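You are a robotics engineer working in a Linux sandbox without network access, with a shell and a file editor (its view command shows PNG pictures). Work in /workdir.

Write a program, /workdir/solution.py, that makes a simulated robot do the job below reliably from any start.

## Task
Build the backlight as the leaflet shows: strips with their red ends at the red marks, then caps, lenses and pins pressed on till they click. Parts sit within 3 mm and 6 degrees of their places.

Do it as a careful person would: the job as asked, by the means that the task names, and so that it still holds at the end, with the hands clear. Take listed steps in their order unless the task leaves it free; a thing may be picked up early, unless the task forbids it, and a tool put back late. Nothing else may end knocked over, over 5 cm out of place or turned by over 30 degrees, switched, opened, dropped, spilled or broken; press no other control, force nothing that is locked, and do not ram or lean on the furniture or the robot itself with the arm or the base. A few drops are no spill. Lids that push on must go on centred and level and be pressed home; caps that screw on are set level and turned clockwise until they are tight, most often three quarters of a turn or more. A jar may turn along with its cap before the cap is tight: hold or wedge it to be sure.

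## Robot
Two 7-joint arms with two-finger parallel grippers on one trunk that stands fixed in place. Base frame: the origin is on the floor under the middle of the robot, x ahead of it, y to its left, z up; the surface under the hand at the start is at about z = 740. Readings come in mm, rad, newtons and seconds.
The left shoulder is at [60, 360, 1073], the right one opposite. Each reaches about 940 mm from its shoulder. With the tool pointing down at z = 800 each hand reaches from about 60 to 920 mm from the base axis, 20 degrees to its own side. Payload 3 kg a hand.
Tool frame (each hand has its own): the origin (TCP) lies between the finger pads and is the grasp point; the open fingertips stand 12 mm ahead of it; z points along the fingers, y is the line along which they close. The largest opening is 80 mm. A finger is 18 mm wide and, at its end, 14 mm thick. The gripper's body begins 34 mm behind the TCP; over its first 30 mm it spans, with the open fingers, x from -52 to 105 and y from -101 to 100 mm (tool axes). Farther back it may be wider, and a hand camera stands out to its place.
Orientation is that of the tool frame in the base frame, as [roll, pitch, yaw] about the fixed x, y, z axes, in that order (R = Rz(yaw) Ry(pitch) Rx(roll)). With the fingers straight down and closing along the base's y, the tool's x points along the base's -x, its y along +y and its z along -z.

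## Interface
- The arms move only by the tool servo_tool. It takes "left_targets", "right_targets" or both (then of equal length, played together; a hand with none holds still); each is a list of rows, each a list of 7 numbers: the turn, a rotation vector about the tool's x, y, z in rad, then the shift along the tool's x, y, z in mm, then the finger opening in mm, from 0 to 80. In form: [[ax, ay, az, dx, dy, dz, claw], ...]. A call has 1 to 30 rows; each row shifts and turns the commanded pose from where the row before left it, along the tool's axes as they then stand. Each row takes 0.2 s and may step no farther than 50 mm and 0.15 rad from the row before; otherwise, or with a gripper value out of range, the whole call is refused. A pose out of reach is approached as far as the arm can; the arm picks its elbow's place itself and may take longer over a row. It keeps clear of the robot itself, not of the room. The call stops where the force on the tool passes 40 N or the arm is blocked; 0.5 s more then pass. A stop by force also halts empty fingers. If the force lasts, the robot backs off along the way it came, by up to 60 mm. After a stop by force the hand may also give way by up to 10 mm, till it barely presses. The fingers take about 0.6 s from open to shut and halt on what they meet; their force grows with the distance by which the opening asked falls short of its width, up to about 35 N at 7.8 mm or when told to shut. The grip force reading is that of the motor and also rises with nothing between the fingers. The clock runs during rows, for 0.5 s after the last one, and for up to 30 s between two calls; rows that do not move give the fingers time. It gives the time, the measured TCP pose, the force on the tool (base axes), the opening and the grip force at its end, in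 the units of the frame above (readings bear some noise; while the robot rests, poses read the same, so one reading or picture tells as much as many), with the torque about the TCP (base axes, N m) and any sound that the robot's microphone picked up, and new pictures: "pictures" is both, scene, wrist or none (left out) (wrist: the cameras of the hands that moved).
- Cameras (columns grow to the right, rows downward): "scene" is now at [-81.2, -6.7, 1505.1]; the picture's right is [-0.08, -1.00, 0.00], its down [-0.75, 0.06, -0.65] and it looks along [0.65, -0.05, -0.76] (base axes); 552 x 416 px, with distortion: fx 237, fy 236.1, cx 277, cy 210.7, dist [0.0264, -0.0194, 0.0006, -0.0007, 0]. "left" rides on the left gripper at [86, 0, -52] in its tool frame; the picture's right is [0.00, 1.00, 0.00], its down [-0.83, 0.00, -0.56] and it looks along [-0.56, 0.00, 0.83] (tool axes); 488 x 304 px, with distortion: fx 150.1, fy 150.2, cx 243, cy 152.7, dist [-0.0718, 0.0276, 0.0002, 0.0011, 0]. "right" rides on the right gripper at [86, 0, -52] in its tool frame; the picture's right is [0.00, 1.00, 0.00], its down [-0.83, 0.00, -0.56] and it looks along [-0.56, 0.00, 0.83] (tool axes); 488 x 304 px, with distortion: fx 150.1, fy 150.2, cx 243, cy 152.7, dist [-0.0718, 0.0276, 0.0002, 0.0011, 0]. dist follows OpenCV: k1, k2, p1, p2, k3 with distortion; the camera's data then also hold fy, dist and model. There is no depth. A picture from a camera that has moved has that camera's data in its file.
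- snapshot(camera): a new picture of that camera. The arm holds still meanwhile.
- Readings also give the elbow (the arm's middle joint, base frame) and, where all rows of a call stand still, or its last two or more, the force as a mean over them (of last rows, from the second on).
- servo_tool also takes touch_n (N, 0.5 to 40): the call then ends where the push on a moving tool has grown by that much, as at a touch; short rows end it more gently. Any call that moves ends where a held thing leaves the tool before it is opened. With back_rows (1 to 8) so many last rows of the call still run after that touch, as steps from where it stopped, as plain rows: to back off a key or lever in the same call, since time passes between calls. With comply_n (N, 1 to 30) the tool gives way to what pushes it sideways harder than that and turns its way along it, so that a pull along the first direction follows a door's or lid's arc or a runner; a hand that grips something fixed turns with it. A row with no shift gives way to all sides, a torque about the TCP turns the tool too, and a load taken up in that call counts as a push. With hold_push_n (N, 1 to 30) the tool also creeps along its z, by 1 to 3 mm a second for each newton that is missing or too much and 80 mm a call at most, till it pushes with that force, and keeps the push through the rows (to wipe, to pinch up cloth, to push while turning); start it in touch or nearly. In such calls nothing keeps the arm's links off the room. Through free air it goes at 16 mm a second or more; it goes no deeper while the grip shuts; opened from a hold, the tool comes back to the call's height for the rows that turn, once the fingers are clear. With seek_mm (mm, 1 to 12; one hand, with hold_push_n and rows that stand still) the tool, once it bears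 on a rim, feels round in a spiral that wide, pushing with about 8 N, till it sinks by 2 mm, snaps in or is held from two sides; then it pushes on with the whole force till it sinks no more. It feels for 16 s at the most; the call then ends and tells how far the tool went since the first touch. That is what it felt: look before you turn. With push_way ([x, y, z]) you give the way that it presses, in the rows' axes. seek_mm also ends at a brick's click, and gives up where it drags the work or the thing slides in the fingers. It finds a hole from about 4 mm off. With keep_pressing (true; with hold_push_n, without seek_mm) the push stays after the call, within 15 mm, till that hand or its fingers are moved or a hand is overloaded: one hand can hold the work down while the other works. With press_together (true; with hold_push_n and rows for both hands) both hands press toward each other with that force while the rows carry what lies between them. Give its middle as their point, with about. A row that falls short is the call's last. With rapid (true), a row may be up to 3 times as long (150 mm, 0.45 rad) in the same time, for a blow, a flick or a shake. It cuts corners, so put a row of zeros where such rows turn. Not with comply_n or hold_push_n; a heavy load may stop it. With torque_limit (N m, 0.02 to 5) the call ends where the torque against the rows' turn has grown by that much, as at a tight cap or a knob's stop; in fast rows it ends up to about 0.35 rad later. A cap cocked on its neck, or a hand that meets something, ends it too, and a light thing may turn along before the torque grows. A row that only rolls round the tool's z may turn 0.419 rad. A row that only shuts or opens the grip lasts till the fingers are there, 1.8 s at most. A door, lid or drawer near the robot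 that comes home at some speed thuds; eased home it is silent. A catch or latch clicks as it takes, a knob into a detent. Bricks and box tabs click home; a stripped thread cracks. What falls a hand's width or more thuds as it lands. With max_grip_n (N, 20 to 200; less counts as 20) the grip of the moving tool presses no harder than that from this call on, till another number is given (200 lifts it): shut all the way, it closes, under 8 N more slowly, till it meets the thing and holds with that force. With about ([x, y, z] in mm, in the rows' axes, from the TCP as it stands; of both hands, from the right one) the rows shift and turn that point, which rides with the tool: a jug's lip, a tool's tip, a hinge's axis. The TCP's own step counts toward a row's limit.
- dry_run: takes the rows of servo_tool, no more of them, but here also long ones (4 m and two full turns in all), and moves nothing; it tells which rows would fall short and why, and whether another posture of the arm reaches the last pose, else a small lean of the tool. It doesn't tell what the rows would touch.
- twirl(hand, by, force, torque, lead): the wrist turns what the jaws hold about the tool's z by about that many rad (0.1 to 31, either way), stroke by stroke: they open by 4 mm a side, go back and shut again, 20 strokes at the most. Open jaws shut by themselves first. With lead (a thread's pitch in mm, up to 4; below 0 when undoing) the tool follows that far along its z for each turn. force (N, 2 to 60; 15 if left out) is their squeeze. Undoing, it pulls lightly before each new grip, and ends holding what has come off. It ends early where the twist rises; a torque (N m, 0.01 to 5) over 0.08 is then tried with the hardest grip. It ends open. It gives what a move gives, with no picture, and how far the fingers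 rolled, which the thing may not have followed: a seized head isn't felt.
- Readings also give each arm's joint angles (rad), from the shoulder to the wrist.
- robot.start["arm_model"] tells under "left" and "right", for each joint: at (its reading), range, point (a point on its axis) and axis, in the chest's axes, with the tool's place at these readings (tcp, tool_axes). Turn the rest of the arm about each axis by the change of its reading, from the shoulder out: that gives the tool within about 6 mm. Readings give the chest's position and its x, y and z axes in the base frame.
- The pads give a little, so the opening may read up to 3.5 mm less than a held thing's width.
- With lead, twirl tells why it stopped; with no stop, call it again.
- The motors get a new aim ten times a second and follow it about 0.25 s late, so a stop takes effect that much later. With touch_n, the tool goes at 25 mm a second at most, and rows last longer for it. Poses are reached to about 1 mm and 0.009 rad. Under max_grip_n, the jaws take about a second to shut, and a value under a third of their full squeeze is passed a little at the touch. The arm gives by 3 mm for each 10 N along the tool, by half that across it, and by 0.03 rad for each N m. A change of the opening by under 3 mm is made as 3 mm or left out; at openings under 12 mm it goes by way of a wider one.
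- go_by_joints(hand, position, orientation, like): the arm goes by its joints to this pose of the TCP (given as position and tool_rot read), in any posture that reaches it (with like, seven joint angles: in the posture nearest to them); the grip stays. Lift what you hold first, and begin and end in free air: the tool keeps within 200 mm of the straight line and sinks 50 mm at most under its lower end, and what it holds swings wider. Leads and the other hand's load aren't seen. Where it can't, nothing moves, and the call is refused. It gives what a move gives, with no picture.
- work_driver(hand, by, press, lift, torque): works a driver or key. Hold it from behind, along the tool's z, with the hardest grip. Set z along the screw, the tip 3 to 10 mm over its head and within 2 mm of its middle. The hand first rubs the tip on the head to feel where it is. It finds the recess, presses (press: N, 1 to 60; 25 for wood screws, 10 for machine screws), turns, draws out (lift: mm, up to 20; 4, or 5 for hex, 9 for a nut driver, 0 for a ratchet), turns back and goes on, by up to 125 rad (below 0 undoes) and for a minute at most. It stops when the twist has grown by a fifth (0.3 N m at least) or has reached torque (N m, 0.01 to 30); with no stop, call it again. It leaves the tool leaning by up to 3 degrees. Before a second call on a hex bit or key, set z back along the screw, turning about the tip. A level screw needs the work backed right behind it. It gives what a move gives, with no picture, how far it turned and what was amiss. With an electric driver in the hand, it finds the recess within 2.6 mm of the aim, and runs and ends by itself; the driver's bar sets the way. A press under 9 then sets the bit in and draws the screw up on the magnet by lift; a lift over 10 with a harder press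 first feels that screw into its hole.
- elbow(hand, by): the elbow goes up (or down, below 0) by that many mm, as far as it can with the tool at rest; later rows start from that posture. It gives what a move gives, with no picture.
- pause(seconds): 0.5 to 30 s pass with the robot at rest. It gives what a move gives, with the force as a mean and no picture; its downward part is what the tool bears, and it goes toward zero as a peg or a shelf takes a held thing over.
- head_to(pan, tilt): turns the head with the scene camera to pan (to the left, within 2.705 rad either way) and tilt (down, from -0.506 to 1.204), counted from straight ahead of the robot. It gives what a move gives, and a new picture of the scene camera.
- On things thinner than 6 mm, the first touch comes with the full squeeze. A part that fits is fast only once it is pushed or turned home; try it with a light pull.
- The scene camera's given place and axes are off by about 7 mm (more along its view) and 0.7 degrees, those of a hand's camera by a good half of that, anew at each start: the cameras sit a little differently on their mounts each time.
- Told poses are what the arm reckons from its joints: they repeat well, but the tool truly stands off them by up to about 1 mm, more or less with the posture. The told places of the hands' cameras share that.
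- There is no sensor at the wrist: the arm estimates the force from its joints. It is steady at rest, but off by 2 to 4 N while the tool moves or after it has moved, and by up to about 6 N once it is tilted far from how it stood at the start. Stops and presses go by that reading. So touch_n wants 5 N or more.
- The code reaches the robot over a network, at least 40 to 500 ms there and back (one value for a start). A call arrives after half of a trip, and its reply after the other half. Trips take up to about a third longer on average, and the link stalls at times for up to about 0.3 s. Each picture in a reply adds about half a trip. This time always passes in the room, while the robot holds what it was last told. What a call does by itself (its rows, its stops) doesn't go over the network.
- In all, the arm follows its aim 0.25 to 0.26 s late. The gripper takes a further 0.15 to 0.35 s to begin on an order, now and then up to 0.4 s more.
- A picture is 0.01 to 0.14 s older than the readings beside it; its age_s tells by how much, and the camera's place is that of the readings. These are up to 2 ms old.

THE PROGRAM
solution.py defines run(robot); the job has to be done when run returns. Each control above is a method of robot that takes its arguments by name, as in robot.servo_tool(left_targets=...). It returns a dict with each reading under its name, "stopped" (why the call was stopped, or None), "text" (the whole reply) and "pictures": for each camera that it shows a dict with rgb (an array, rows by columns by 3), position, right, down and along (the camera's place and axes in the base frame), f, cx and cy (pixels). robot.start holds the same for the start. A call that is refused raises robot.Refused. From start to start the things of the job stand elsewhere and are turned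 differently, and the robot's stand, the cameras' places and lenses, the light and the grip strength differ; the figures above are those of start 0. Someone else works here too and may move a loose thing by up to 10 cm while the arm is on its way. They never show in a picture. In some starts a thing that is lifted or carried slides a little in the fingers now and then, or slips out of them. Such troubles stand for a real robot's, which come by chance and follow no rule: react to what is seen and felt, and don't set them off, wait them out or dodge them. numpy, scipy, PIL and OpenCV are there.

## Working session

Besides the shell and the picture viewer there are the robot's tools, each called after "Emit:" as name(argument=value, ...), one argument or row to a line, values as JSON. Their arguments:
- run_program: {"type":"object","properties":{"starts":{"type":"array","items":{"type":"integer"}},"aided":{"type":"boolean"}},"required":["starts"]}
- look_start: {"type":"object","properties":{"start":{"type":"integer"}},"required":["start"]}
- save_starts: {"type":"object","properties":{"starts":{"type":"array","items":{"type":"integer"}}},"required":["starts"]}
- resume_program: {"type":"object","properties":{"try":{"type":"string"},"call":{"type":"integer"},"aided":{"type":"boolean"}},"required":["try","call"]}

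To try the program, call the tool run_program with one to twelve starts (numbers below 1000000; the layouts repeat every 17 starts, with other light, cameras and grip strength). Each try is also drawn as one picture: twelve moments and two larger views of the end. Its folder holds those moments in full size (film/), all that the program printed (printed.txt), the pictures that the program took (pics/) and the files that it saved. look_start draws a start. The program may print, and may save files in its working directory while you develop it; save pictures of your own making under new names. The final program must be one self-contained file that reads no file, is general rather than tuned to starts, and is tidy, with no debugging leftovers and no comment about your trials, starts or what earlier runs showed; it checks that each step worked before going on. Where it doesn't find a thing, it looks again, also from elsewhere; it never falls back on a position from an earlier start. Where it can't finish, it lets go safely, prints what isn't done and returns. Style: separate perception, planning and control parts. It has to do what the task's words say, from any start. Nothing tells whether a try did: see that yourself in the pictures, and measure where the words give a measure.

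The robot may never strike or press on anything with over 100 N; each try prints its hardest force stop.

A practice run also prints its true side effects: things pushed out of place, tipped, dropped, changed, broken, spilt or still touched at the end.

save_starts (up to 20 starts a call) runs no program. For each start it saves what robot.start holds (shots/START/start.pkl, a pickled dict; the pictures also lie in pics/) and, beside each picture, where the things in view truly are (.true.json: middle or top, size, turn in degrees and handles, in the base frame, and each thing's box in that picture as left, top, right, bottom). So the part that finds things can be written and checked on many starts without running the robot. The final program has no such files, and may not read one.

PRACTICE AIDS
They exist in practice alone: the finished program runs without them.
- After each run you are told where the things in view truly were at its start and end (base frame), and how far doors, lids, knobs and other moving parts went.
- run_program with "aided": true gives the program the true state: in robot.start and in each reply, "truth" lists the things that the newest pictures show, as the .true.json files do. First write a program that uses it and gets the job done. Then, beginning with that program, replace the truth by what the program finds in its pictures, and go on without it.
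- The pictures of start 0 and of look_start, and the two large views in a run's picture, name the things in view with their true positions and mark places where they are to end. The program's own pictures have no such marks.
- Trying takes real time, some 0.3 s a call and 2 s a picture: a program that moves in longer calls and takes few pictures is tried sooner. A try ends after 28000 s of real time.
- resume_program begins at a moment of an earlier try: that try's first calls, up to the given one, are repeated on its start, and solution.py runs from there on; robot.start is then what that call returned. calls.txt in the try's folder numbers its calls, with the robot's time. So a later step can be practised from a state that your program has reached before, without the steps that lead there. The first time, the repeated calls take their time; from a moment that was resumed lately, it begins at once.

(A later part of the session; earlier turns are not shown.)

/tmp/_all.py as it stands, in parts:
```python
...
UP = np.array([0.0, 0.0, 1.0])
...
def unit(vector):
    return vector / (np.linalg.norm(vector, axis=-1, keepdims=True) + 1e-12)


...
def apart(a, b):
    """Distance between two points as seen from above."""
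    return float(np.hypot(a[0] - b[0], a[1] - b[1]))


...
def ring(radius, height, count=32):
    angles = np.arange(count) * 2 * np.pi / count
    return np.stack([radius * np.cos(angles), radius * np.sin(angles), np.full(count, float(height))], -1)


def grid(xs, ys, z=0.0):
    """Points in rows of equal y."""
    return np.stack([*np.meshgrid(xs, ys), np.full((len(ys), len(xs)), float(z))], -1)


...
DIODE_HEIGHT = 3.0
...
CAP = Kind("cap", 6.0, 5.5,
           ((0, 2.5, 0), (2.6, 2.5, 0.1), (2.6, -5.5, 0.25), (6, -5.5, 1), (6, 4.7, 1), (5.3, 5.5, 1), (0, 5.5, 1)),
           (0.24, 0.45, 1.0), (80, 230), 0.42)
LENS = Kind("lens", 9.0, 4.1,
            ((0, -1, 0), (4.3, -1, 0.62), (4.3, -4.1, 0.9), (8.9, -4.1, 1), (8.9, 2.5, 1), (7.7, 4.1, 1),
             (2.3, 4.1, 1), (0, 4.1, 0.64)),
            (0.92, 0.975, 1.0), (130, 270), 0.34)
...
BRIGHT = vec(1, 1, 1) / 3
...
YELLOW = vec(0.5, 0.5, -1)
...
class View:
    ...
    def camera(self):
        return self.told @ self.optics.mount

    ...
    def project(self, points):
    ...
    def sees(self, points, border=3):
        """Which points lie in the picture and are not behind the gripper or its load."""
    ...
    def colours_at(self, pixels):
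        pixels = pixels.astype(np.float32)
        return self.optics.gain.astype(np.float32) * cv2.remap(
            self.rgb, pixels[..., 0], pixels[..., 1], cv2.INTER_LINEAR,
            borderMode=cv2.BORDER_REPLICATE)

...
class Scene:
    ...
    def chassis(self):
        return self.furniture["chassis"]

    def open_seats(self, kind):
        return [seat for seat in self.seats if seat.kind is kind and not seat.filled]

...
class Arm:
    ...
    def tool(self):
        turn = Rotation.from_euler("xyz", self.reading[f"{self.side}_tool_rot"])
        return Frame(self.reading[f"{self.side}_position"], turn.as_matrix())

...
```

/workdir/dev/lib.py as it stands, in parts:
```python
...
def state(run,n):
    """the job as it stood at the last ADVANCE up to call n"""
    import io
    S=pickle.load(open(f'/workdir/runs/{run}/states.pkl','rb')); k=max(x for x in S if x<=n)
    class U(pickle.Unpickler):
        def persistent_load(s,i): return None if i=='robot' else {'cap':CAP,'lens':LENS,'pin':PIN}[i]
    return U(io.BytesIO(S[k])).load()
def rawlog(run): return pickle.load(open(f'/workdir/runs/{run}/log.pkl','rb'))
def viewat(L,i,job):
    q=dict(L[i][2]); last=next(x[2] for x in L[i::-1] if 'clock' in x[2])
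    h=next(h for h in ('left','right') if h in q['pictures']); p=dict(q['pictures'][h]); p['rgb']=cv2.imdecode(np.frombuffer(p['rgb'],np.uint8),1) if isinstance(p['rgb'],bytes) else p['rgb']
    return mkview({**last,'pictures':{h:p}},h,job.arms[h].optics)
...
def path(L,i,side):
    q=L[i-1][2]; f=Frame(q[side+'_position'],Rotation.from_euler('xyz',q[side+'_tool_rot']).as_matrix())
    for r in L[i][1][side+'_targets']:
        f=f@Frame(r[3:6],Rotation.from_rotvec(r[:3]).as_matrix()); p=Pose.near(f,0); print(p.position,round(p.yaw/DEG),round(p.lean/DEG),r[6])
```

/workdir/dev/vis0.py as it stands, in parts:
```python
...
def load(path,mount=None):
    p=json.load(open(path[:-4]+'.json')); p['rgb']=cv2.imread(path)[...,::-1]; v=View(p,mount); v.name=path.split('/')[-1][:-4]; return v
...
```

```bash
cd /workdir; cat src/c3_planner.py
```

```text
@dataclass
class Transfer:
    """How a thing is taken, how the tool will lean at the put, and whether that is at a seat.

    hold is the thing's frame in the tool's; spare is how much deeper than pick
    the fingers should go if they find room.
    """
    side: str
    pick: Pose
    hold: Frame
    width: float
    opening: float
    put_lean: float
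    seating: bool = True
    spare: float = 0.0


class Planner:
    """Chooses poses and routes that the arms can reach and that touch nothing."""

    YAWS = np.arange(0, 360, 15) * DEG
    LEAN_RANGE = (-50 * DEG, 35 * DEG)
    LEAN_OVER_HOLDER = 41 * DEG
    TRAVEL_HEIGHT = 46.0
    DETOUR_COST = 5.0
    PARKING = vec(380, 520, 220)
    STATIONS = ((690, 420), (660, 120), (420, 120), (430, 420))

    def __init__(self, scene, arms, without=None):
        self.scene, self.arms, self.without = scene, arms, without
        self.relief = Relief(scene.table, scene.pieces(without))
        self._hole_costs = {}

    def _turn_cost(self, side, yaw):
        pose = self.arms[side].pose
        return 0.2 * abs(yaw - pose.yaw) + (apart(pose.position, self.parking(side).position) < 20)

    def _pose(self, side, grip, target, yaw, lean):
        return Pose.placing(grip, target, self.arms[side].reach.wound(target, yaw), lean)

    def _effort(self, side, pose, opening, width=None):
        reach = self.arms[side].reach
        strain = reach.strain(pose)
        across = (-reach.mirror * pose.frame([(0, 0, 0), (0, 0, -250)])[:, 1]).max()
        trespass = max(0.0, across - 120) / 100 + max(0.0, across - 280) / 20
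        return strain + trespass + crowding(self.relief, pose, opening, width) if np.isfinite(strain) else strain

    # Ways and views

    def route(self, side, goal, load):
        """A safe way from where an arm stands to the goal, with load's points in its hand, or None."""
        arm = self.arms[side]
        points = np.vstack([BODY_POINTS, finger_points(round(arm.opening))[::3], load])

        def lifted(pose):
            return pose.raised(max(0.0, self.scene.table + self.TRAVEL_HEIGHT - pose.frame(points)[:, 2].min()))

        def safe(way):
            steps = [step for a, b in zip(way, way[1:]) for step in a.steps_to(b, 15, 0.1)]
            return all(arm.reach.strain(step, 1) < np.inf and self.relief.clears(step.frame(points), 6, 1.5)
                       for step in steps)

        ends = [lifted(arm.pose), lifted(goal)]
        for radii, leaning, rise in itertools.product(((900,), (640,), (540, 500), (450,)), (1, 0), (0, 70, 160)):
            first, last = (arm.reach.within(end, *radii).raised(rise) for end in ends)
            vias = [first, lifted(replace(first, lean=leaning * first.lean)),
                    lifted(replace(last, lean=leaning * last.lean)), last]
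            way = [ends[0], *vias, ends[1]]
            if safe(way):
                return way + [goal]
        return None

    def parking(self, side):
        """Where an arm is out of the other one's way."""
        return Pose(self.PARKING * (1, self.arms[side].reach.mirror, 1) + self.scene.table * UP, 0.0)

    def stations(self, side, turn):
        """Poses that overlook an arm's half of the table; each turn has other ones."""
        mirror = self.arms[side].reach.mirror
        shift, yaw = (55 * heading(2.4 * turn), 25 * DEG * np.sin(2 * turn)) if turn else (np.zeros(3), 0.0)
        poses = [self._pose(side, CAMERA, vec(x, mirror * y, self.scene.table + 280) + shift, mirror * yaw, -18 * DEG)
                 for x, y in self.STATIONS]
        choices = [[self.arms[side].reach.within(pose, radius) for radius in (900, 680, 640, 600)] for pose in poses]
        usable = [[pose for pose in choice if self._effort(side, pose, 40) < np.inf] for choice in choices]
        return [choice[0] for choice in usable if choice]

    def look(self, side, target, distance, slant=0.0, yaws=YAWS):
        """The cost and the pose of a clear view of a point, from about that distance and angle off the vertical."""
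        def ray(yaw, off):
            return heading(yaw) * np.sin(slant + off) - UP * np.cos(slant + off)

        def pose(yaw, off, aside, length):
            return self._pose(side, CAMERA, target - length * ray(yaw, off), yaw, slant + off + aside - CAMERA_TILT)

        def further_cost(choice):
            sight_line = target - np.arange(22, choice[3], 3)[:, None] * ray(*choice[:2])
            return self._effort(side, pose(*choice).raised(-12), 40) if self.relief.clears(sight_line, 3, 0) else np.inf

        candidates = [(self._turn_cost(side, self.arms[side].reach.wound(target, yaw)) + abs(off) / 8
                       + abs(aside - 12) / 20 + further * 4, (yaw, off * DEG, aside * DEG, distance * (1 + further)))
                      for yaw in yaws for off in (0, -12, 12, 24, 36) for aside in (0, 12, 24)
                      for further in (0, 0.2, 0.5)]
        cost, choice = cheapest(candidates, further_cost)
        return cost, choice and pose(*choice)

    def calibration_looks(self, side):
        """Views of the chassis from several sides and distances."""
        chassis, reach = self.scene.chassis, self.arms[side].reach
        looks = [self.look(side, chassis((x, 0, FLOOR_HEIGHT)), distance, slant * DEG,
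                           reach.outward(chassis.origin) + (reach.mirror * turn + vec(0, -15, 15)) * DEG)
                 for x, distance, slant, turn in ((0, 270, 4, 0), (-70, 170, 0, 45), (-70, 150, 24, 0),
                                                  (40, 170, 0, -30), (-60, 170, 0, -90))]
        return [pose for _, pose in looks if pose]

    def bench(self, near, room=45):
        """Free places on the table, each with a cost for its distance and for being close to the edge."""
        places = self.scene.bare_table * (1, 1, 0) + self.scene.table * UP
        places = places[self.relief.under(places, room) < self.scene.table + 1]
        return [(apart(place, near) / 120 + max(0, 120 - self.scene.inland(place)) / 40, place) for place in places]

    def probe(self, side):
        """A pose in which the shut fingertips would just touch a free place on the table, or None."""
        reach = self.arms[side].reach
        poses = [(cost, Pose(place + FINGER_TIP * UP, reach.outward(place)))
                 for cost, place in self.bench(self.scene.chassis.origin, 60)]
        return cheapest(poses, lambda pose: self._effort(side, pose.raised(1), 0))[1]

    # Strips

    @staticmethod
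    def _strip_grips():
        """The cost of each way of holding a strip, with its frame in the tool's, its width and the bite it lacks."""
        for turn, lean in itertools.product(vec(0, 180, 90, -90) * DEG, vec(0, -10, 10, -20, 20) * DEG):
            across = abs(np.sin(turn)) < 0.5
            if across:
                for offset, spare in itertools.product((0, -18, 18, -45, 45, -64, 64, -100, 100, 125), (0, 1.5, 3)):
                    tool = Pose(vec(offset, 0, 7.5 + spare), turn, lean)
                    yield (abs(lean) * 7 + abs(offset) / 30 + spare ** 2 * (0.6 + abs(offset) / 60),
                           tool.frame.inverse(), 2 * STRIP_HALF[1], spare)
            for spare in (0, 2):
                tool = Pose.placing(FINGER_TIP * UP, vec(PLUG[0], 0, 1 + spare + FINGER_HALF_WIDTH * abs(np.sin(lean))),
                                    turn, lean)
                yield (abs(lean) * 14 + 6 + spare, tool.frame.inverse(),
                       2 * PLUG_HALF_WIDTH if across else PLUG_SPAN[1] - PLUG_SPAN[0], spare)

    def strip_transfer(self, strip):
        """The best way to take a strip, by its edges or its plug, that is to be laid on a bare rib, or None."""
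        def further_cost(choice):
            side, hold, width, opening, _ = choice
            effort = self._effort(side, self.laying(side, hold, strip), opening, width)
            return effort + self.rib(side, hold, width)[0] if np.isfinite(effort) else effort

        _, choice = cheapest([(cost + gap_cost, (side, hold, width, width + 2 * gap, spare))
                              for side in self.arms for cost, hold, width, spare in self._strip_grips()
                              for gap_cost, gap in ((0, 7), (2, 3.5))], further_cost)
        if choice is None:
            return None
        side, hold, width, opening, spare = choice
        pick = self.laying(side, hold, strip)
        return Transfer(side, pick, hold, width, opening, pick.lean, spare=spare)

    def laying(self, side, hold, place):
        """The pose that brings a strip, held like that, to a place, as nearly as a level closing line allows."""
        tool = place @ hold.inverse()
        pose = Pose.near(tool, self.arms[side].reach.wound(tool.origin, bearing(tool.axes[:, 1]) - np.pi / 2))
        grip = hold.inverse()(FINGER_TIP * UP) * (1, 0, 0)
        return Pose.placing(hold(grip), place(grip), pose.yaw, pose.lean)

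    def rib(self, side, hold, width):
        """The cost of the best bare rib for a strip held like that, and its seat with the tool's pose.

        Far ribs come first, so that no strip is carried over a laid one.
        """
        chassis, rack = self.scene.chassis, self.scene.furniture.get("rack", self.scene.chassis)
        face = grid(np.arange(-STRIP_HALF[0], STRIP_HALF[0], 3), (-STRIP_HALF[1] - 2, STRIP_HALF[1] + 2), 0)
        seats = sorted((seat for seat in self.scene.open_seats(None)
                        if self.relief.clears(chassis(seat.point + face.reshape(-1, 3)), 0, 1)),
                       key=lambda seat: -apart(chassis(seat.point), rack.origin))
        candidates = [(0.5 * rank, (seat, self.laying(side, hold, chassis @ Frame(seat.point))))
                      for rank, seat in enumerate(seats)]
        return cheapest(candidates, lambda pair: 1.5 * self._effort(side, pair[1], width + 6, width))

    # Caps, lenses and pins

    def part_transfer(self, part):
        """The best way to bring a part to a seat, or else one step nearer to that, or None.

        What lies in the chassis is hard to make out, so it is not seated straight away.
        """
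        doubtful = part.upright and self.scene.over_chassis(part.centre)
        cost, transfer = (np.inf, None) if doubtful else self._transfer(part, True)
        if cost > self.DETOUR_COST:
            detour_cost, detour = self._transfer(part, False)
            if detour:
                detour_cost += self.place(detour.side, part, detour.hold, detour.put_lean)[0]
            if detour_cost + self.DETOUR_COST < cost:
                return detour
        return transfer

    def _handlings(self, part, advance):
        """The cost, yaw, pick lean and put lean of each way of handling a part.

        To advance is to seat an upright part, to stand up a lying one and to
        lay down an inverted one; else the part is only moved to a better place.
        """
        level = part.upright or part.inverted
        if part.upright or not advance:
            for yaw, lean in itertools.product(self.YAWS, (0, -10, 10, -20, 20, -30, 30)):
                skew = 0.0 if level else 3 * abs(np.sin(2 * yaw)) + 2 * abs(np.sin(yaw))
                yield abs(lean) / 8 + skew, yaw + part.yaw * (not level), lean * DEG, lean * DEG
            return
        turns = (itertools.product(self.YAWS, (np.pi / 2, -np.pi / 2)) if level
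                 else [(part.yaw, part.tilt), (part.yaw + np.pi, -part.tilt)])
        low, high = self.LEAN_RANGE
        for (yaw, turn), lean in itertools.product(turns, np.linspace(low, high, 18)):
            put_lean = np.clip(lean + turn, low, self.LEAN_OVER_HOLDER if part.kind is PIN else high)
            short = abs(lean + turn - put_lean) / DEG
            if short < (6 if part.kind is PIN else 11):
                yield short / 4 + abs(lean + put_lean) / (30 * DEG), yaw, lean, put_lean

    @staticmethod
    def _grips(part, yaw, lean, put_lean, seating):
        """The cost of some points of the tool at which a part's centre may be held, each with the width gripped."""
        turn = Frame(axes=Pose(np.zeros(3), yaw, lean).frame.axes.T @ part.frame.axes)
        hoops = turn(part.kind.hoops)
        put = Part.at(part.kind, Pose(np.zeros(3), 0, put_lean).frame @ turn)
        grips = []
        for x in (0, -1.5, 1.5, -3, 3, -5, 5, -7, 7):
            points = hoops[abs(hoops[:, 0] + x) < FINGER_HALF_WIDTH + 1]
            low, high = points[:, 1].min(), points[:, 1].max()
            contacts = [points[abs(points[:, 1] - extreme) < 0.13] for extreme in (low, high)]
            column = []
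            for z in np.arange(6, 15, 0.5):
                grip = vec(x, -(low + high) / 2, z)
                bite = min(pad_margin(grip + contact).max() for contact in contacts)
                room = part.clearance + tip_height(grip, lean)
                drop = max(0.0, 0.5 - put.clearance - tip_height(grip, put_lean))
                if bite > 1.8 and room > (1.3 if seating else 0.45) and drop < 5:
                    column.append((0.6 * max(0, 5 + 1.5 * seating - bite) + 0.03 * x * x + 0.1 * abs(room - 3)
                                   + 0.6 * max(0, 1.5 - room) + 0.4 * drop, grip, round(high - low)))
            grips += [min(column, key=lambda entry: entry[0]), column[-1]] if column else []
        return grips

    def _transfer(self, part, advance):
        seating = advance and part.upright
        level = part.upright or part.inverted
        grips = functools.lru_cache(None)(lambda *angles: self._grips(part, *angles, seating))
        seat_cost = functools.lru_cache(None)(lambda side, lean, *grip: self.seat(side, part.kind, vec(*grip), lean)[0])
        candidates = []
        for side, (cost, yaw, lean, put_lean) in itertools.product(self.arms, self._handlings(part, advance)):
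            rough = self._pose(side, vec(0, 0, 10), part.centre, yaw, lean)
            if np.isfinite(self.arms[side].reach.strain(rough, 1)):
                if advance and part.kind is PIN and not seating:
                    cost += self._hole_cost(side, put_lean)
                candidates += [(cost + grip_cost + gap_cost + self._turn_cost(side, rough.yaw),
                                (side, yaw, lean, put_lean, grip, width, width + 2 * gap))
                               for grip_cost, grip, width in grips(0.0 if level else yaw, lean, put_lean)
                               for gap_cost, gap in ((0, 6), (1, 4), (3, 2.5))]

        def further_cost(choice):
            side, yaw, lean, put_lean, grip, width, opening = choice
            effort = self._effort(side, self._pose(side, grip, part.centre, yaw, lean), opening, width)
            return effort + seat_cost(side, put_lean, *grip) if seating and np.isfinite(effort) else effort

        cost, choice = cheapest(candidates, further_cost)
        if choice is None:
            return cost, None
        side, yaw, lean, put_lean, grip, width, opening = choice
        pick = self._pose(side, grip, part.centre, yaw, lean)
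        return cost, Transfer(side, pick, pick.frame.inverse() @ part.frame, width, opening, put_lean, seating)

    def drag(self, part):
        """How shut fingertips, set on top of a part, can draw it into the open: the side and both poses, or None."""
        floor, top = part.centre[2] - part.clearance, part.centre + part.clearance * UP
        grip, hoops = (FINGER_TIP + 1 - part.clearance) * UP, part.frame(part.kind.hoops)
        yaws = self.scene.chassis.yaw + self.YAWS
        openings = [round(np.ptp(hoops @ heading(yaw + np.pi / 2))) + 14 for yaw in yaws[:12]]
        shifts = []
        for direction, length in itertools.product(yaws, (10, 18, 28, 40)):
            path = part.centre + np.arange(4, length + 1, 2)[:, None] * heading(direction)
            if self.relief.under(path, round(part.kind.radius - 2)).max() < floor + 2.5:
                room = min(crowding(self.relief, Pose.placing(grip, path[-1], yaw), opening)
                           for yaw, opening in zip(yaws, openings))
                shifts.append((min(room + length / 15, 12 - length / 15), path[-1] - part.centre))
        touches = [(np.hypot(x, y) / 6, side, self._pose(side, vec(x, y, FINGER_TIP), top, yaw, 0.0))
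                   for side in self.arms for yaw in yaws for x in (0, -5, 5, -9, 9) for y in (0, -9, 9, -14, 14)]
        touches = [(cost + self._effort(side, pose, 0), side, pose) for cost, side, pose in touches]
        candidates = [(cost + shift_cost, (side, pose, pose.moved(shift)))
                      for cost, side, pose in touches for shift_cost, shift in shifts]
        return cheapest(candidates, lambda choice: max(self._effort(choice[0], step, 0)
                                                       for step in choice[1].steps_to(choice[2], 6, 1)))[1]

    def _effort_over(self, side, place, yaw, lean):
        """A rough measure for handling a part at a place."""
        return self._effort(side, self._pose(side, FINGER_TIP * UP, place + 8 * UP, yaw, lean), 30)

    def _hole_cost(self, side, lean):
        if (side, lean) not in self._hole_costs:
            efforts = [self._effort_over(side, hole, yaw, lean)
                       for hole in self.scene.free_holes() for yaw in self.YAWS]
            self._hole_costs[side, lean] = min(efforts, default=np.inf)
        return self._hole_costs[side, lean]

    def seat(self, side, kind, grip, lean, seats=None):
        """The cost of the best open seat for a part held like that, and that seat with the tool's pose."""
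        chassis = self.scene.chassis
        seats = seats or [seat for seat in self.scene.open_seats(kind)
                          if self.scene.is_free(chassis(seat.point), kind, self.without)]
        candidates = []
        for seat, yaw in itertools.product(seats, self.YAWS):
            pose = self._pose(side, grip, chassis(seat.point), yaw, lean)
            poor_view = (abs(chassis.inverse()(pose.frame(CAMERA))[:2]) - (90, 50)).clip(0).sum() / 60
            candidates.append((poor_view + self._turn_cost(side, pose.yaw), (seat, pose)))
        return cheapest(candidates, lambda pair: 1.5 * self._effort(side, pair[1], round(2 * kind.radius + 8)))

    def over_seat(self, side, seat):
        """A pose with the fingertips on top of a seat's part, or None."""
        choices = [self.seat(side, seat.kind, (FINGER_TIP + seat.kind.half_height) * UP, lean * DEG, [seat])[1]
                   for lean in (0, 15, -15)]
        return next((choice[1] for choice in choices if choice), None)

    def pressing(self, side, top):
        """A pose, turned like the arm's and as upright as may be, with the fingertips' lowest edge on a point."""
        def leaning(lean):
            edge = vec(np.clip(lean / (5 * DEG), -1, 1) * (FINGER_HALF_WIDTH - 1), 0, FINGER_TIP)
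            return Pose.placing(edge, top, arm.pose.yaw, lean)

        arm = self.arms[side]
        return min((leaning(share * arm.pose.lean) for share in (1, 0.5, 0)),
                   key=lambda pose: arm.reach.strain(pose.raised(15)) + abs(pose.lean) / (5 * DEG))

    def place(self, side, part, hold, lean):
        """The cost of the place from which a part is best taken on, and that place with the tool's pose.

        An upright pin goes into a hole of the holder, all else onto the table.
        """
        put = Part.at(part.kind, Pose(np.zeros(3), 0, lean).frame @ hold)
        height = max(put.clearance, 0.5 - tip_height(hold.origin, lean))
        places = ([(0.0, hole) for hole in self.scene.free_holes()] if part.kind is PIN and put.upright
                  else self.bench(part.centre))
        low, high = self.LEAN_RANGE

        @functools.lru_cache(None)
        def onward_cost(taker, next_lean):
            if put.upright:
                cramped = 15 + apart(self.arms[taker].reach.shoulder, self.scene.chassis.origin) / 100
                return min(cramped, *(self.seat(taker, part.kind, z * UP, next_lean)[0] + z - 10 for z in (10, 12)))
            return self._hole_cost(taker, self.LEAN_OVER_HOLDER if next_lean < 0 else low) if part.kind is PIN else 0.0

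        @functools.lru_cache(None)
        def next_cost(index, top_toward):
            if put.upright:
                ways = itertools.product(self.YAWS[::3], vec(0, -10, 20, -20) * DEG)
            elif put.inverted:
                ways = itertools.product(self.YAWS[::3], (low, high))
            else:
                ways = [(top_toward, low), (top_toward + np.pi, high)]
            return min(onward_cost(taker, way[1]) + self._effort_over(taker, places[index][1], *way)
                       + 2 * (taker != side) for way in ways for taker in self.arms)

        def pose_at(index, yaw):
            pose = self._pose(side, hold.origin, places[index][1] + height * UP, yaw, lean)
            if part.kind is PIN and put.upright:
                return pose.moved((places[index][1] - (pose.frame @ hold)(PEG_TIP)) * (1, 1, 0))
            return pose

        def further_cost(choice):
            index, yaw = choice
            effort = self._effort(side, pose_at(index, yaw), 32)
            top_toward = 0.0 if put.upright or put.inverted else yaw + put.yaw
            return effort + next_cost(index, top_toward) if np.isfinite(effort) else effort

        candidates = [(cost + 0.5 * self._turn_cost(side, self.arms[side].reach.wound(place, yaw)), (index, yaw))
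                      for index, (cost, place) in enumerate(places) for yaw in self.YAWS]
        cost, choice = cheapest(candidates, further_cost)
        return cost, choice and (places[choice[0]][1], pose_at(*choice))
```

```bash
cd /workdir; cat > /tmp/t7.py <<'E'
import re,glob,numpy as np
rows=[]
for f in sorted(glob.glob('/workdir/runs/01[6-9]_*/detail.txt')+glob.glob('/workdir/runs/02*/detail.txt')):
    L=open(f).read().split('\n'); kind=None; cur=None; low=None
    for l in L:
        if 'ADVANCE' in l: kind=l.split()[-1]; cur=None
        if ' examine ' in l: part=re.search(r' t(\d+) y',l)[1]; z=l.split(']')[1].split()[-1]
        m=re.search(r'lower (\w+) \S+ y\S+ l(\S+)\) over (\S+)',l)
        if m: low=m
        m=re.search(r' grip (\S+) \[(.*)\] (.*)',l)
        if m: cur=dict(run=f.split('/')[-2],call=int(l.split('|')[0][1:]),kind=kind,op=float(m[1]),hold=[float(x) for x in m[2].split()],put=m[3],lean=int(low[2]),over=float(low[3]),tilt=part if kind!='None' else '',lost=None,z=z if kind!='None' else ''); rows.append(cur)
        if cur and 'lost its load' in l: cur['lost']=int(l.split('|')[0][1:])-cur['call']
import collections
h=collections.defaultdict(lambda:[0,0])
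for r in rows:
    k=(r['kind'],abs(r['lean'])>=25); h[k][0]+=1; h[k][1]+=r['lost'] is not None
print(dict(h))
for r in sorted(rows,key=lambda r:r['hold'][2]):
    if r['kind']=='pin' and abs(r['lean'])>=25: print(r['run'][1:3]+r['run'][9:],r['call'],r['op'],r['hold'],r['lean'],r['over'],r['put'][9:],r['tilt'],r['z'],'LOST %d'%r['lost'] if r['lost'] else '',end=' | ')
E
python3 /tmp/t7.py
```

```text
{('pin', False): [97, 2], ('pin', True): [60, 4], ('None', False): [93, 3], ('cap', False): [168, 3], ('lens', False): [272, 2], ('lens', True): [39, 2], ('cap', True): [23, 0]}
2052 325 11.5 [-2.5, -0.0, 11.3] -50 -0.5 40 90 746.7  | 1743 662 11.4 [-3.0, -0.0, 11.7] -50 0.2 40 90 746.2  | 1626 103 11.1 [-3.4, -0.0, 12.0] -50 0.6 40 90 747.3  | 2066 380 11.2 [-1.0, -0.0, 12.2] -50 -0.9 40 90 759.5  | 1740 427 11.6 [-0.3, 0.0, 12.3] 35 0.1 -50 90 746.8  | 2053 424 11.3 [-1.2, 0.0, 12.3] -50 -0.6 40 90 746.7  | 2061 732 11.2 [-1.3, 0.0, 12.3] -50 -0.6 40 90 746.6  | 1747 400 11.3 [-1.8, 0.0, 12.4] 35 -0.6 -50 90 746.4  | 2059 412 11.2 [-1.0, 0.0, 12.5] 35 -0.2 -50 90 746.8  | 2066 368 11.2 [-1.4, 0.0, 12.5] -50 -0.4 40 90 747.3  | 2068 872 11.4 [-1.2, 0.0, 12.5] -45 -0.2 41 90 746.8  | 1748 441 11.2 [-1.8, 0.0, 12.7] -50 0.0 40 90 747.  | 1619 131 11.3 [-1.9, 0.0, 12.8] -50 0.2 40 90 746.8  | 1738 615 11.3 [-1.9, -0.0, 12.8] -50 0.2 40 90 746.8  | 1739 594 11.2 [-2.0, 0.0, 12.8] 35 -0.5 -50 90 746.5  | 1740 371 11.6 [-1.6, -0.0, 12.8] -50 -0.0 40 90 747.1  | 1749 619 11.3 [-2.1, 0.0, 12.8] -50 0.3 40 90 747.  | 2057 461 11.3 [-1.1, 0.0, 12.8] 35 0.0 -50 90 747.4  | 2064 362 11.2 [-1.7, 0.0, 12.8] 35 -0.2 -50 90 747.  | 2066 392 11.2 [-0.6, 0.0, 12.8] -50 -1.2 40 90 759.5  | 1967 574 11.2 [-1.3, 0.0, 12.9] -50 -0.3 40 90 746.6  | 2057 424 11.3 [-2.2, 0.0, 12.9] 35 -0.4 -50 90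 747.4  | 2061 702 11.2 [-1.0, 0.0, 12.9] -50 -0.5 40 90 758.7  | 1630 137 11.3 [-1.5, 0.0, 13.0] -50 -0.0 40 90 746.6  | 1738 359 11.3 [-1.2, 0.0, 13.0] -50 -0.2 40 90 746.6  | 1741 315 11.4 [-2.0, 0.0, 13.0] -50 0.4 40 90 747.1  | 1745 651 11.2 [-1.7, 0.0, 13.0] -50 0.2 40 90 746.5  | 1954 386 11.5 [-1.5, 0.0, 13.0] 35 -0.0 -50 90 746.4  | 1954 434 11.5 [-1.6, 0.0, 13.0] -45 0.4 41 90 746.5  | 2055 415 11.2 [-1.4, 0.0, 13.0] -50 -0.1 40 90 747.3  | 2065 373 11.5 [-1.6, 0.0, 13.0] -50 0.1 40 90 746.8  | 1618 105 11.2 [-1.8, 0.0, 13.1] -50 0.3 40 90 746.8  | 1739 548 11.2 [-1.5, -0.0, 13.1] 35 0.1 -50 90 746.3  | 1748 469 11.2 [-2.4, 0.0, 13.1] -50 0.8 40 90 746.9  | 2053 391 11.3 [-1.5, 0.0, 13.1] -50 0.1 40 90 746.8  | 2066 326 11.2 [-2.2, 0.0, 13.1] -50 0.6 40 90 747.3  | 1617 99 11.2 [-1.9, 0.0, 13.2] -50 0.1 40 90 747.1  | 1630 33 11.3 [-3.4, -0.0, 13.2] -40 0.0 41 90 746.8  | 1738 498 11.3 [-0.8, 0.0, 13.2] 35 0.5 -50 90 746.6  | 1747 390 11.3 [-0.9, 0.0, 13.2] -50 -0.3 40 90 758.7  | 1738 402 11.3 [-1.5, 0.0, 13.3] -50 0.1 40 90 746.7  | 1745 692 11.2 [-1.8, 0.0, 13.3] -50 0.4 40 90 746.6  | 1747 378 11.3 [-0.3, 0.0, 13.3] -50 -0.7 40 90 746.6  | 2055 372 11.2 [-1.3, 0.0, 13.3] -50 0.1 40 90 747.4  | 2065 411 11.5 [-1.0, -0.0, 13.3] -50 -0.2 40 90 747.  | 1749 561 11.3 [-1.7, -0.0, 13.4] -50 0.4 40 90 746.8  | 2058 353 11.4 [-2.4, 0.0, 13.4] -50 0.9 40 90 746.8  | 1735 353 11.4 [-1.6, 0.0, 13.5] -50 0.4 40 90 746.9  | 1749 519 11.3 [-1.8, 0.0, 13.5] -50 0.5 40 90 746.8  | 1967 524 11.2 [-2.0, 0.0, 13.5] -50 0.7 40 90 746.6  | 1619 37 11.1 [1.9, 0.0, 13.6] -40 -0.1 40 85 747.2  | 2061 393 10.9 [-1.6, 0.0, 13.6] -50 0.4 40 90 746.8  | 2061 652 11.2 [-1.5, 0.0, 13.6] -50 0.4 40 90 746.7 LOST 1 | 2061 680 11.2 [-3.3, -0.0, 13.6] -50 0.3 40 90 746.7 LOST 4 | 2063 396 11.2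 [-1.9, 0.0, 13.6] 35 0.2 -50 90 746.4  | 2064 329 11.2 [-1.5, 0.0, 13.6] -50 0.4 40 90 747.  | 2059 376 11.0 [-2.0, 0.0, 13.7] 35 0.3 -50 90 746.9  | 2063 438 11.2 [-1.3, 0.0, 13.8] -50 0.4 40 90 746.4  | 2061 632 11.2 [-1.9, -0.0, 14.1] 35 0.7 -50 90 746.6 LOST 1 | 2061 600 11.2 [-3.8, 0.0, 14.2] -50 1.0 40 90 758.7 LOST 3 | 
```

```bash
cd /workdir; cat > /tmp/t8.py <<'E'
import sys; sys.path.insert(0,'/workdir/dev')
from lib import *
import os,io
rows=[]
for run in sorted(os.listdir('/workdir/runs')):
    if not run.startswith(('019','020')) or run.endswith('68'): continue
    L=rawlog(run); S=sorted(pickle.load(open(f'/workdir/runs/{run}/states.pkl','rb'))); jobs={}
    for i,(n,k,q) in enumerate(L):
        if i<=S[3] or not any(h in q['pictures'] for h in ('left','right')): continue
        k0=max(x for x in S if x<i)
        if k0 not in jobs: jobs={k0:state(run,k0)}
        job=jobs[k0]; sc=job.scene; v=viewat(L,i,job)
        if sc.open_seats(None): continue
        nxt=[x for x in S if x>=i]
        for s in sc.seats:
            if s.kind is not LENS: continue
            p=sc.chassis(s.point+(DIODE_HEIGHT-LENS.half_height)*UP); d=np.linalg.norm(p-v.camera.origin)
            if not v.sees(p+ring(6,0,8)).all() or unit(v.camera.origin-p)[2]<0.5 or d>420: continue
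            if not s.filled and not sc.open_seats(CAP) and len(sc.open_seats(LENS))<9 and apart(v.tool.origin,p)<60: continue
            c=v.colours_at(v.project(p+grid(np.arange(-6,6.1,.5),np.arange(-6,6.1,.5))))
            y=(c@YELLOW)/(c@BRIGHT+20)
            rows.append((s.filled,d,y.max(),run,i,str(s)))
for lo,hi in ((0,150),(150,200),(200,260),(260,330),(330,420)):
    for f in (False,True):
        y=np.array([r[2] for r in rows if r[0]==f and lo<=r[1]<hi]); print(lo,hi,f,len(y),np.percentile(y,[0,1,5,50,95,99,100]).round(2))
print([r for r in rows if not r[0] and r[2]<0.35 and r[1]<260][:20]); print([r for r in rows if r[0] and r[2]>0.25][:20])
E
time python3 /tmp/t8.py
```

```text
0 150 False 394 [0.09 0.64 0.79 1.04 1.18 1.21 1.23]
0 150 True 363 [-0.06 -0.05 -0.03  0.01  0.07  0.09  0.12]
150 200 False 54 [0.07 0.31 0.56 0.91 1.15 1.15 1.15]
150 200 True 121 [-0.04 -0.03 -0.03  0.01  0.06  0.08  0.09]
200 260 False 179 [-0.02 -0.01  0.02  0.65  0.92  1.07  1.14]
200 260 True 327 [-0.03 -0.02 -0.01  0.02  0.06  0.07  0.09]
260 330 False 199 [0.02 0.07 0.29 0.43 0.67 0.75 0.79]
260 330 True 211 [-0.02 -0.01 -0.    0.02  0.07  0.09  0.11]
330 420 False 172 [-0.01  0.01  0.22  0.34  0.64  0.74  0.86]
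330 420 True 168 [-0.01 -0.01 -0.    0.03  0.08  0.1   0.12]
[(False, np.float64(250.30286179559172), np.float64(0.023018760695455016), '019_start54', 364, 'lens at (-80, -60)'), (False, np.float64(220.73559075316743), np.float64(0.02279779319617432), '020_start52', 315, 'lens at (-80, 60)'), (False, np.float64(197.69539490880726), np.float64(0.07418019063498009), '020_start53', 382, 'lens at (-80, -60)'), (False, np.float64(256.5253273774249), np.float64(0.05316392970735325), '020_start53', 383, 'lens at (-80, -60)'), (False, np.float64(258.36856483983615), np.float64(0.01891571748938406), '020_start55', 350, 'lens at (80, 60)'), (False, np.float64(245.7315291500048), np.float64(-0.02341453436073436), '020_start55', 351, 'lens at (80, 60)'), (np.False_, np.float64(126.98277159099965), np.float64(0.10129657598728768), '020_start57', 372, 'lens at (-80, 60)'), (np.False_, np.float64(223.65851716522903), np.float64(-0.0024441872857830435), '020_start57', 398, 'lens at (-80, 60)'), (np.False_, np.float64(252.48057286197002), np.float64(-0.01231744398405573), '020_start57', 399, 'lens at (-80, 60)'), (False, np.float64(245.5523149720801), np.float64(0.013538854917305934), '020_start58', 317, 'lens at (-80, 60)'), (False, np.float64(226.81171978326347), np.float64(0.01444687082576619), '020_start59', 353, 'lens at (-80, 60)'), (False, np.float64(259.8903496866658), np.float64(0.039726863659564925), '020_start59', 354, 'lens at (-80, 60)'), (False, np.float64(218.73232784602166), np.float64(0.023503458990944713), '020_start61', 387, 'lens at (-80, 60)'), (False, np.float64(247.20309806668593), np.float64(-0.013710295542776836), '020_start61', 388, 'lens at (-80, 60)'), (np.False_, np.float64(129.18455282175282), np.float64(0.09238085895263604), '020_start63', 348, 'lens at (-80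, 60)'), (np.False_, np.float64(222.17574956782195), np.float64(0.002335760156643322), '020_start63', 375, 'lens at (-80, 60)'), (False, np.float64(223.94362827501595), np.float64(0.001340009076283139), '020_start65', 367, 'lens at (-80, 60)'), (False, np.float64(251.43434658804097), np.float64(-0.003920087762829662), '020_start65', 368, 'lens at (-80, 60)')]
[]
real	0m7.023s
user	0m7.012s
sys	0m0.164s
```

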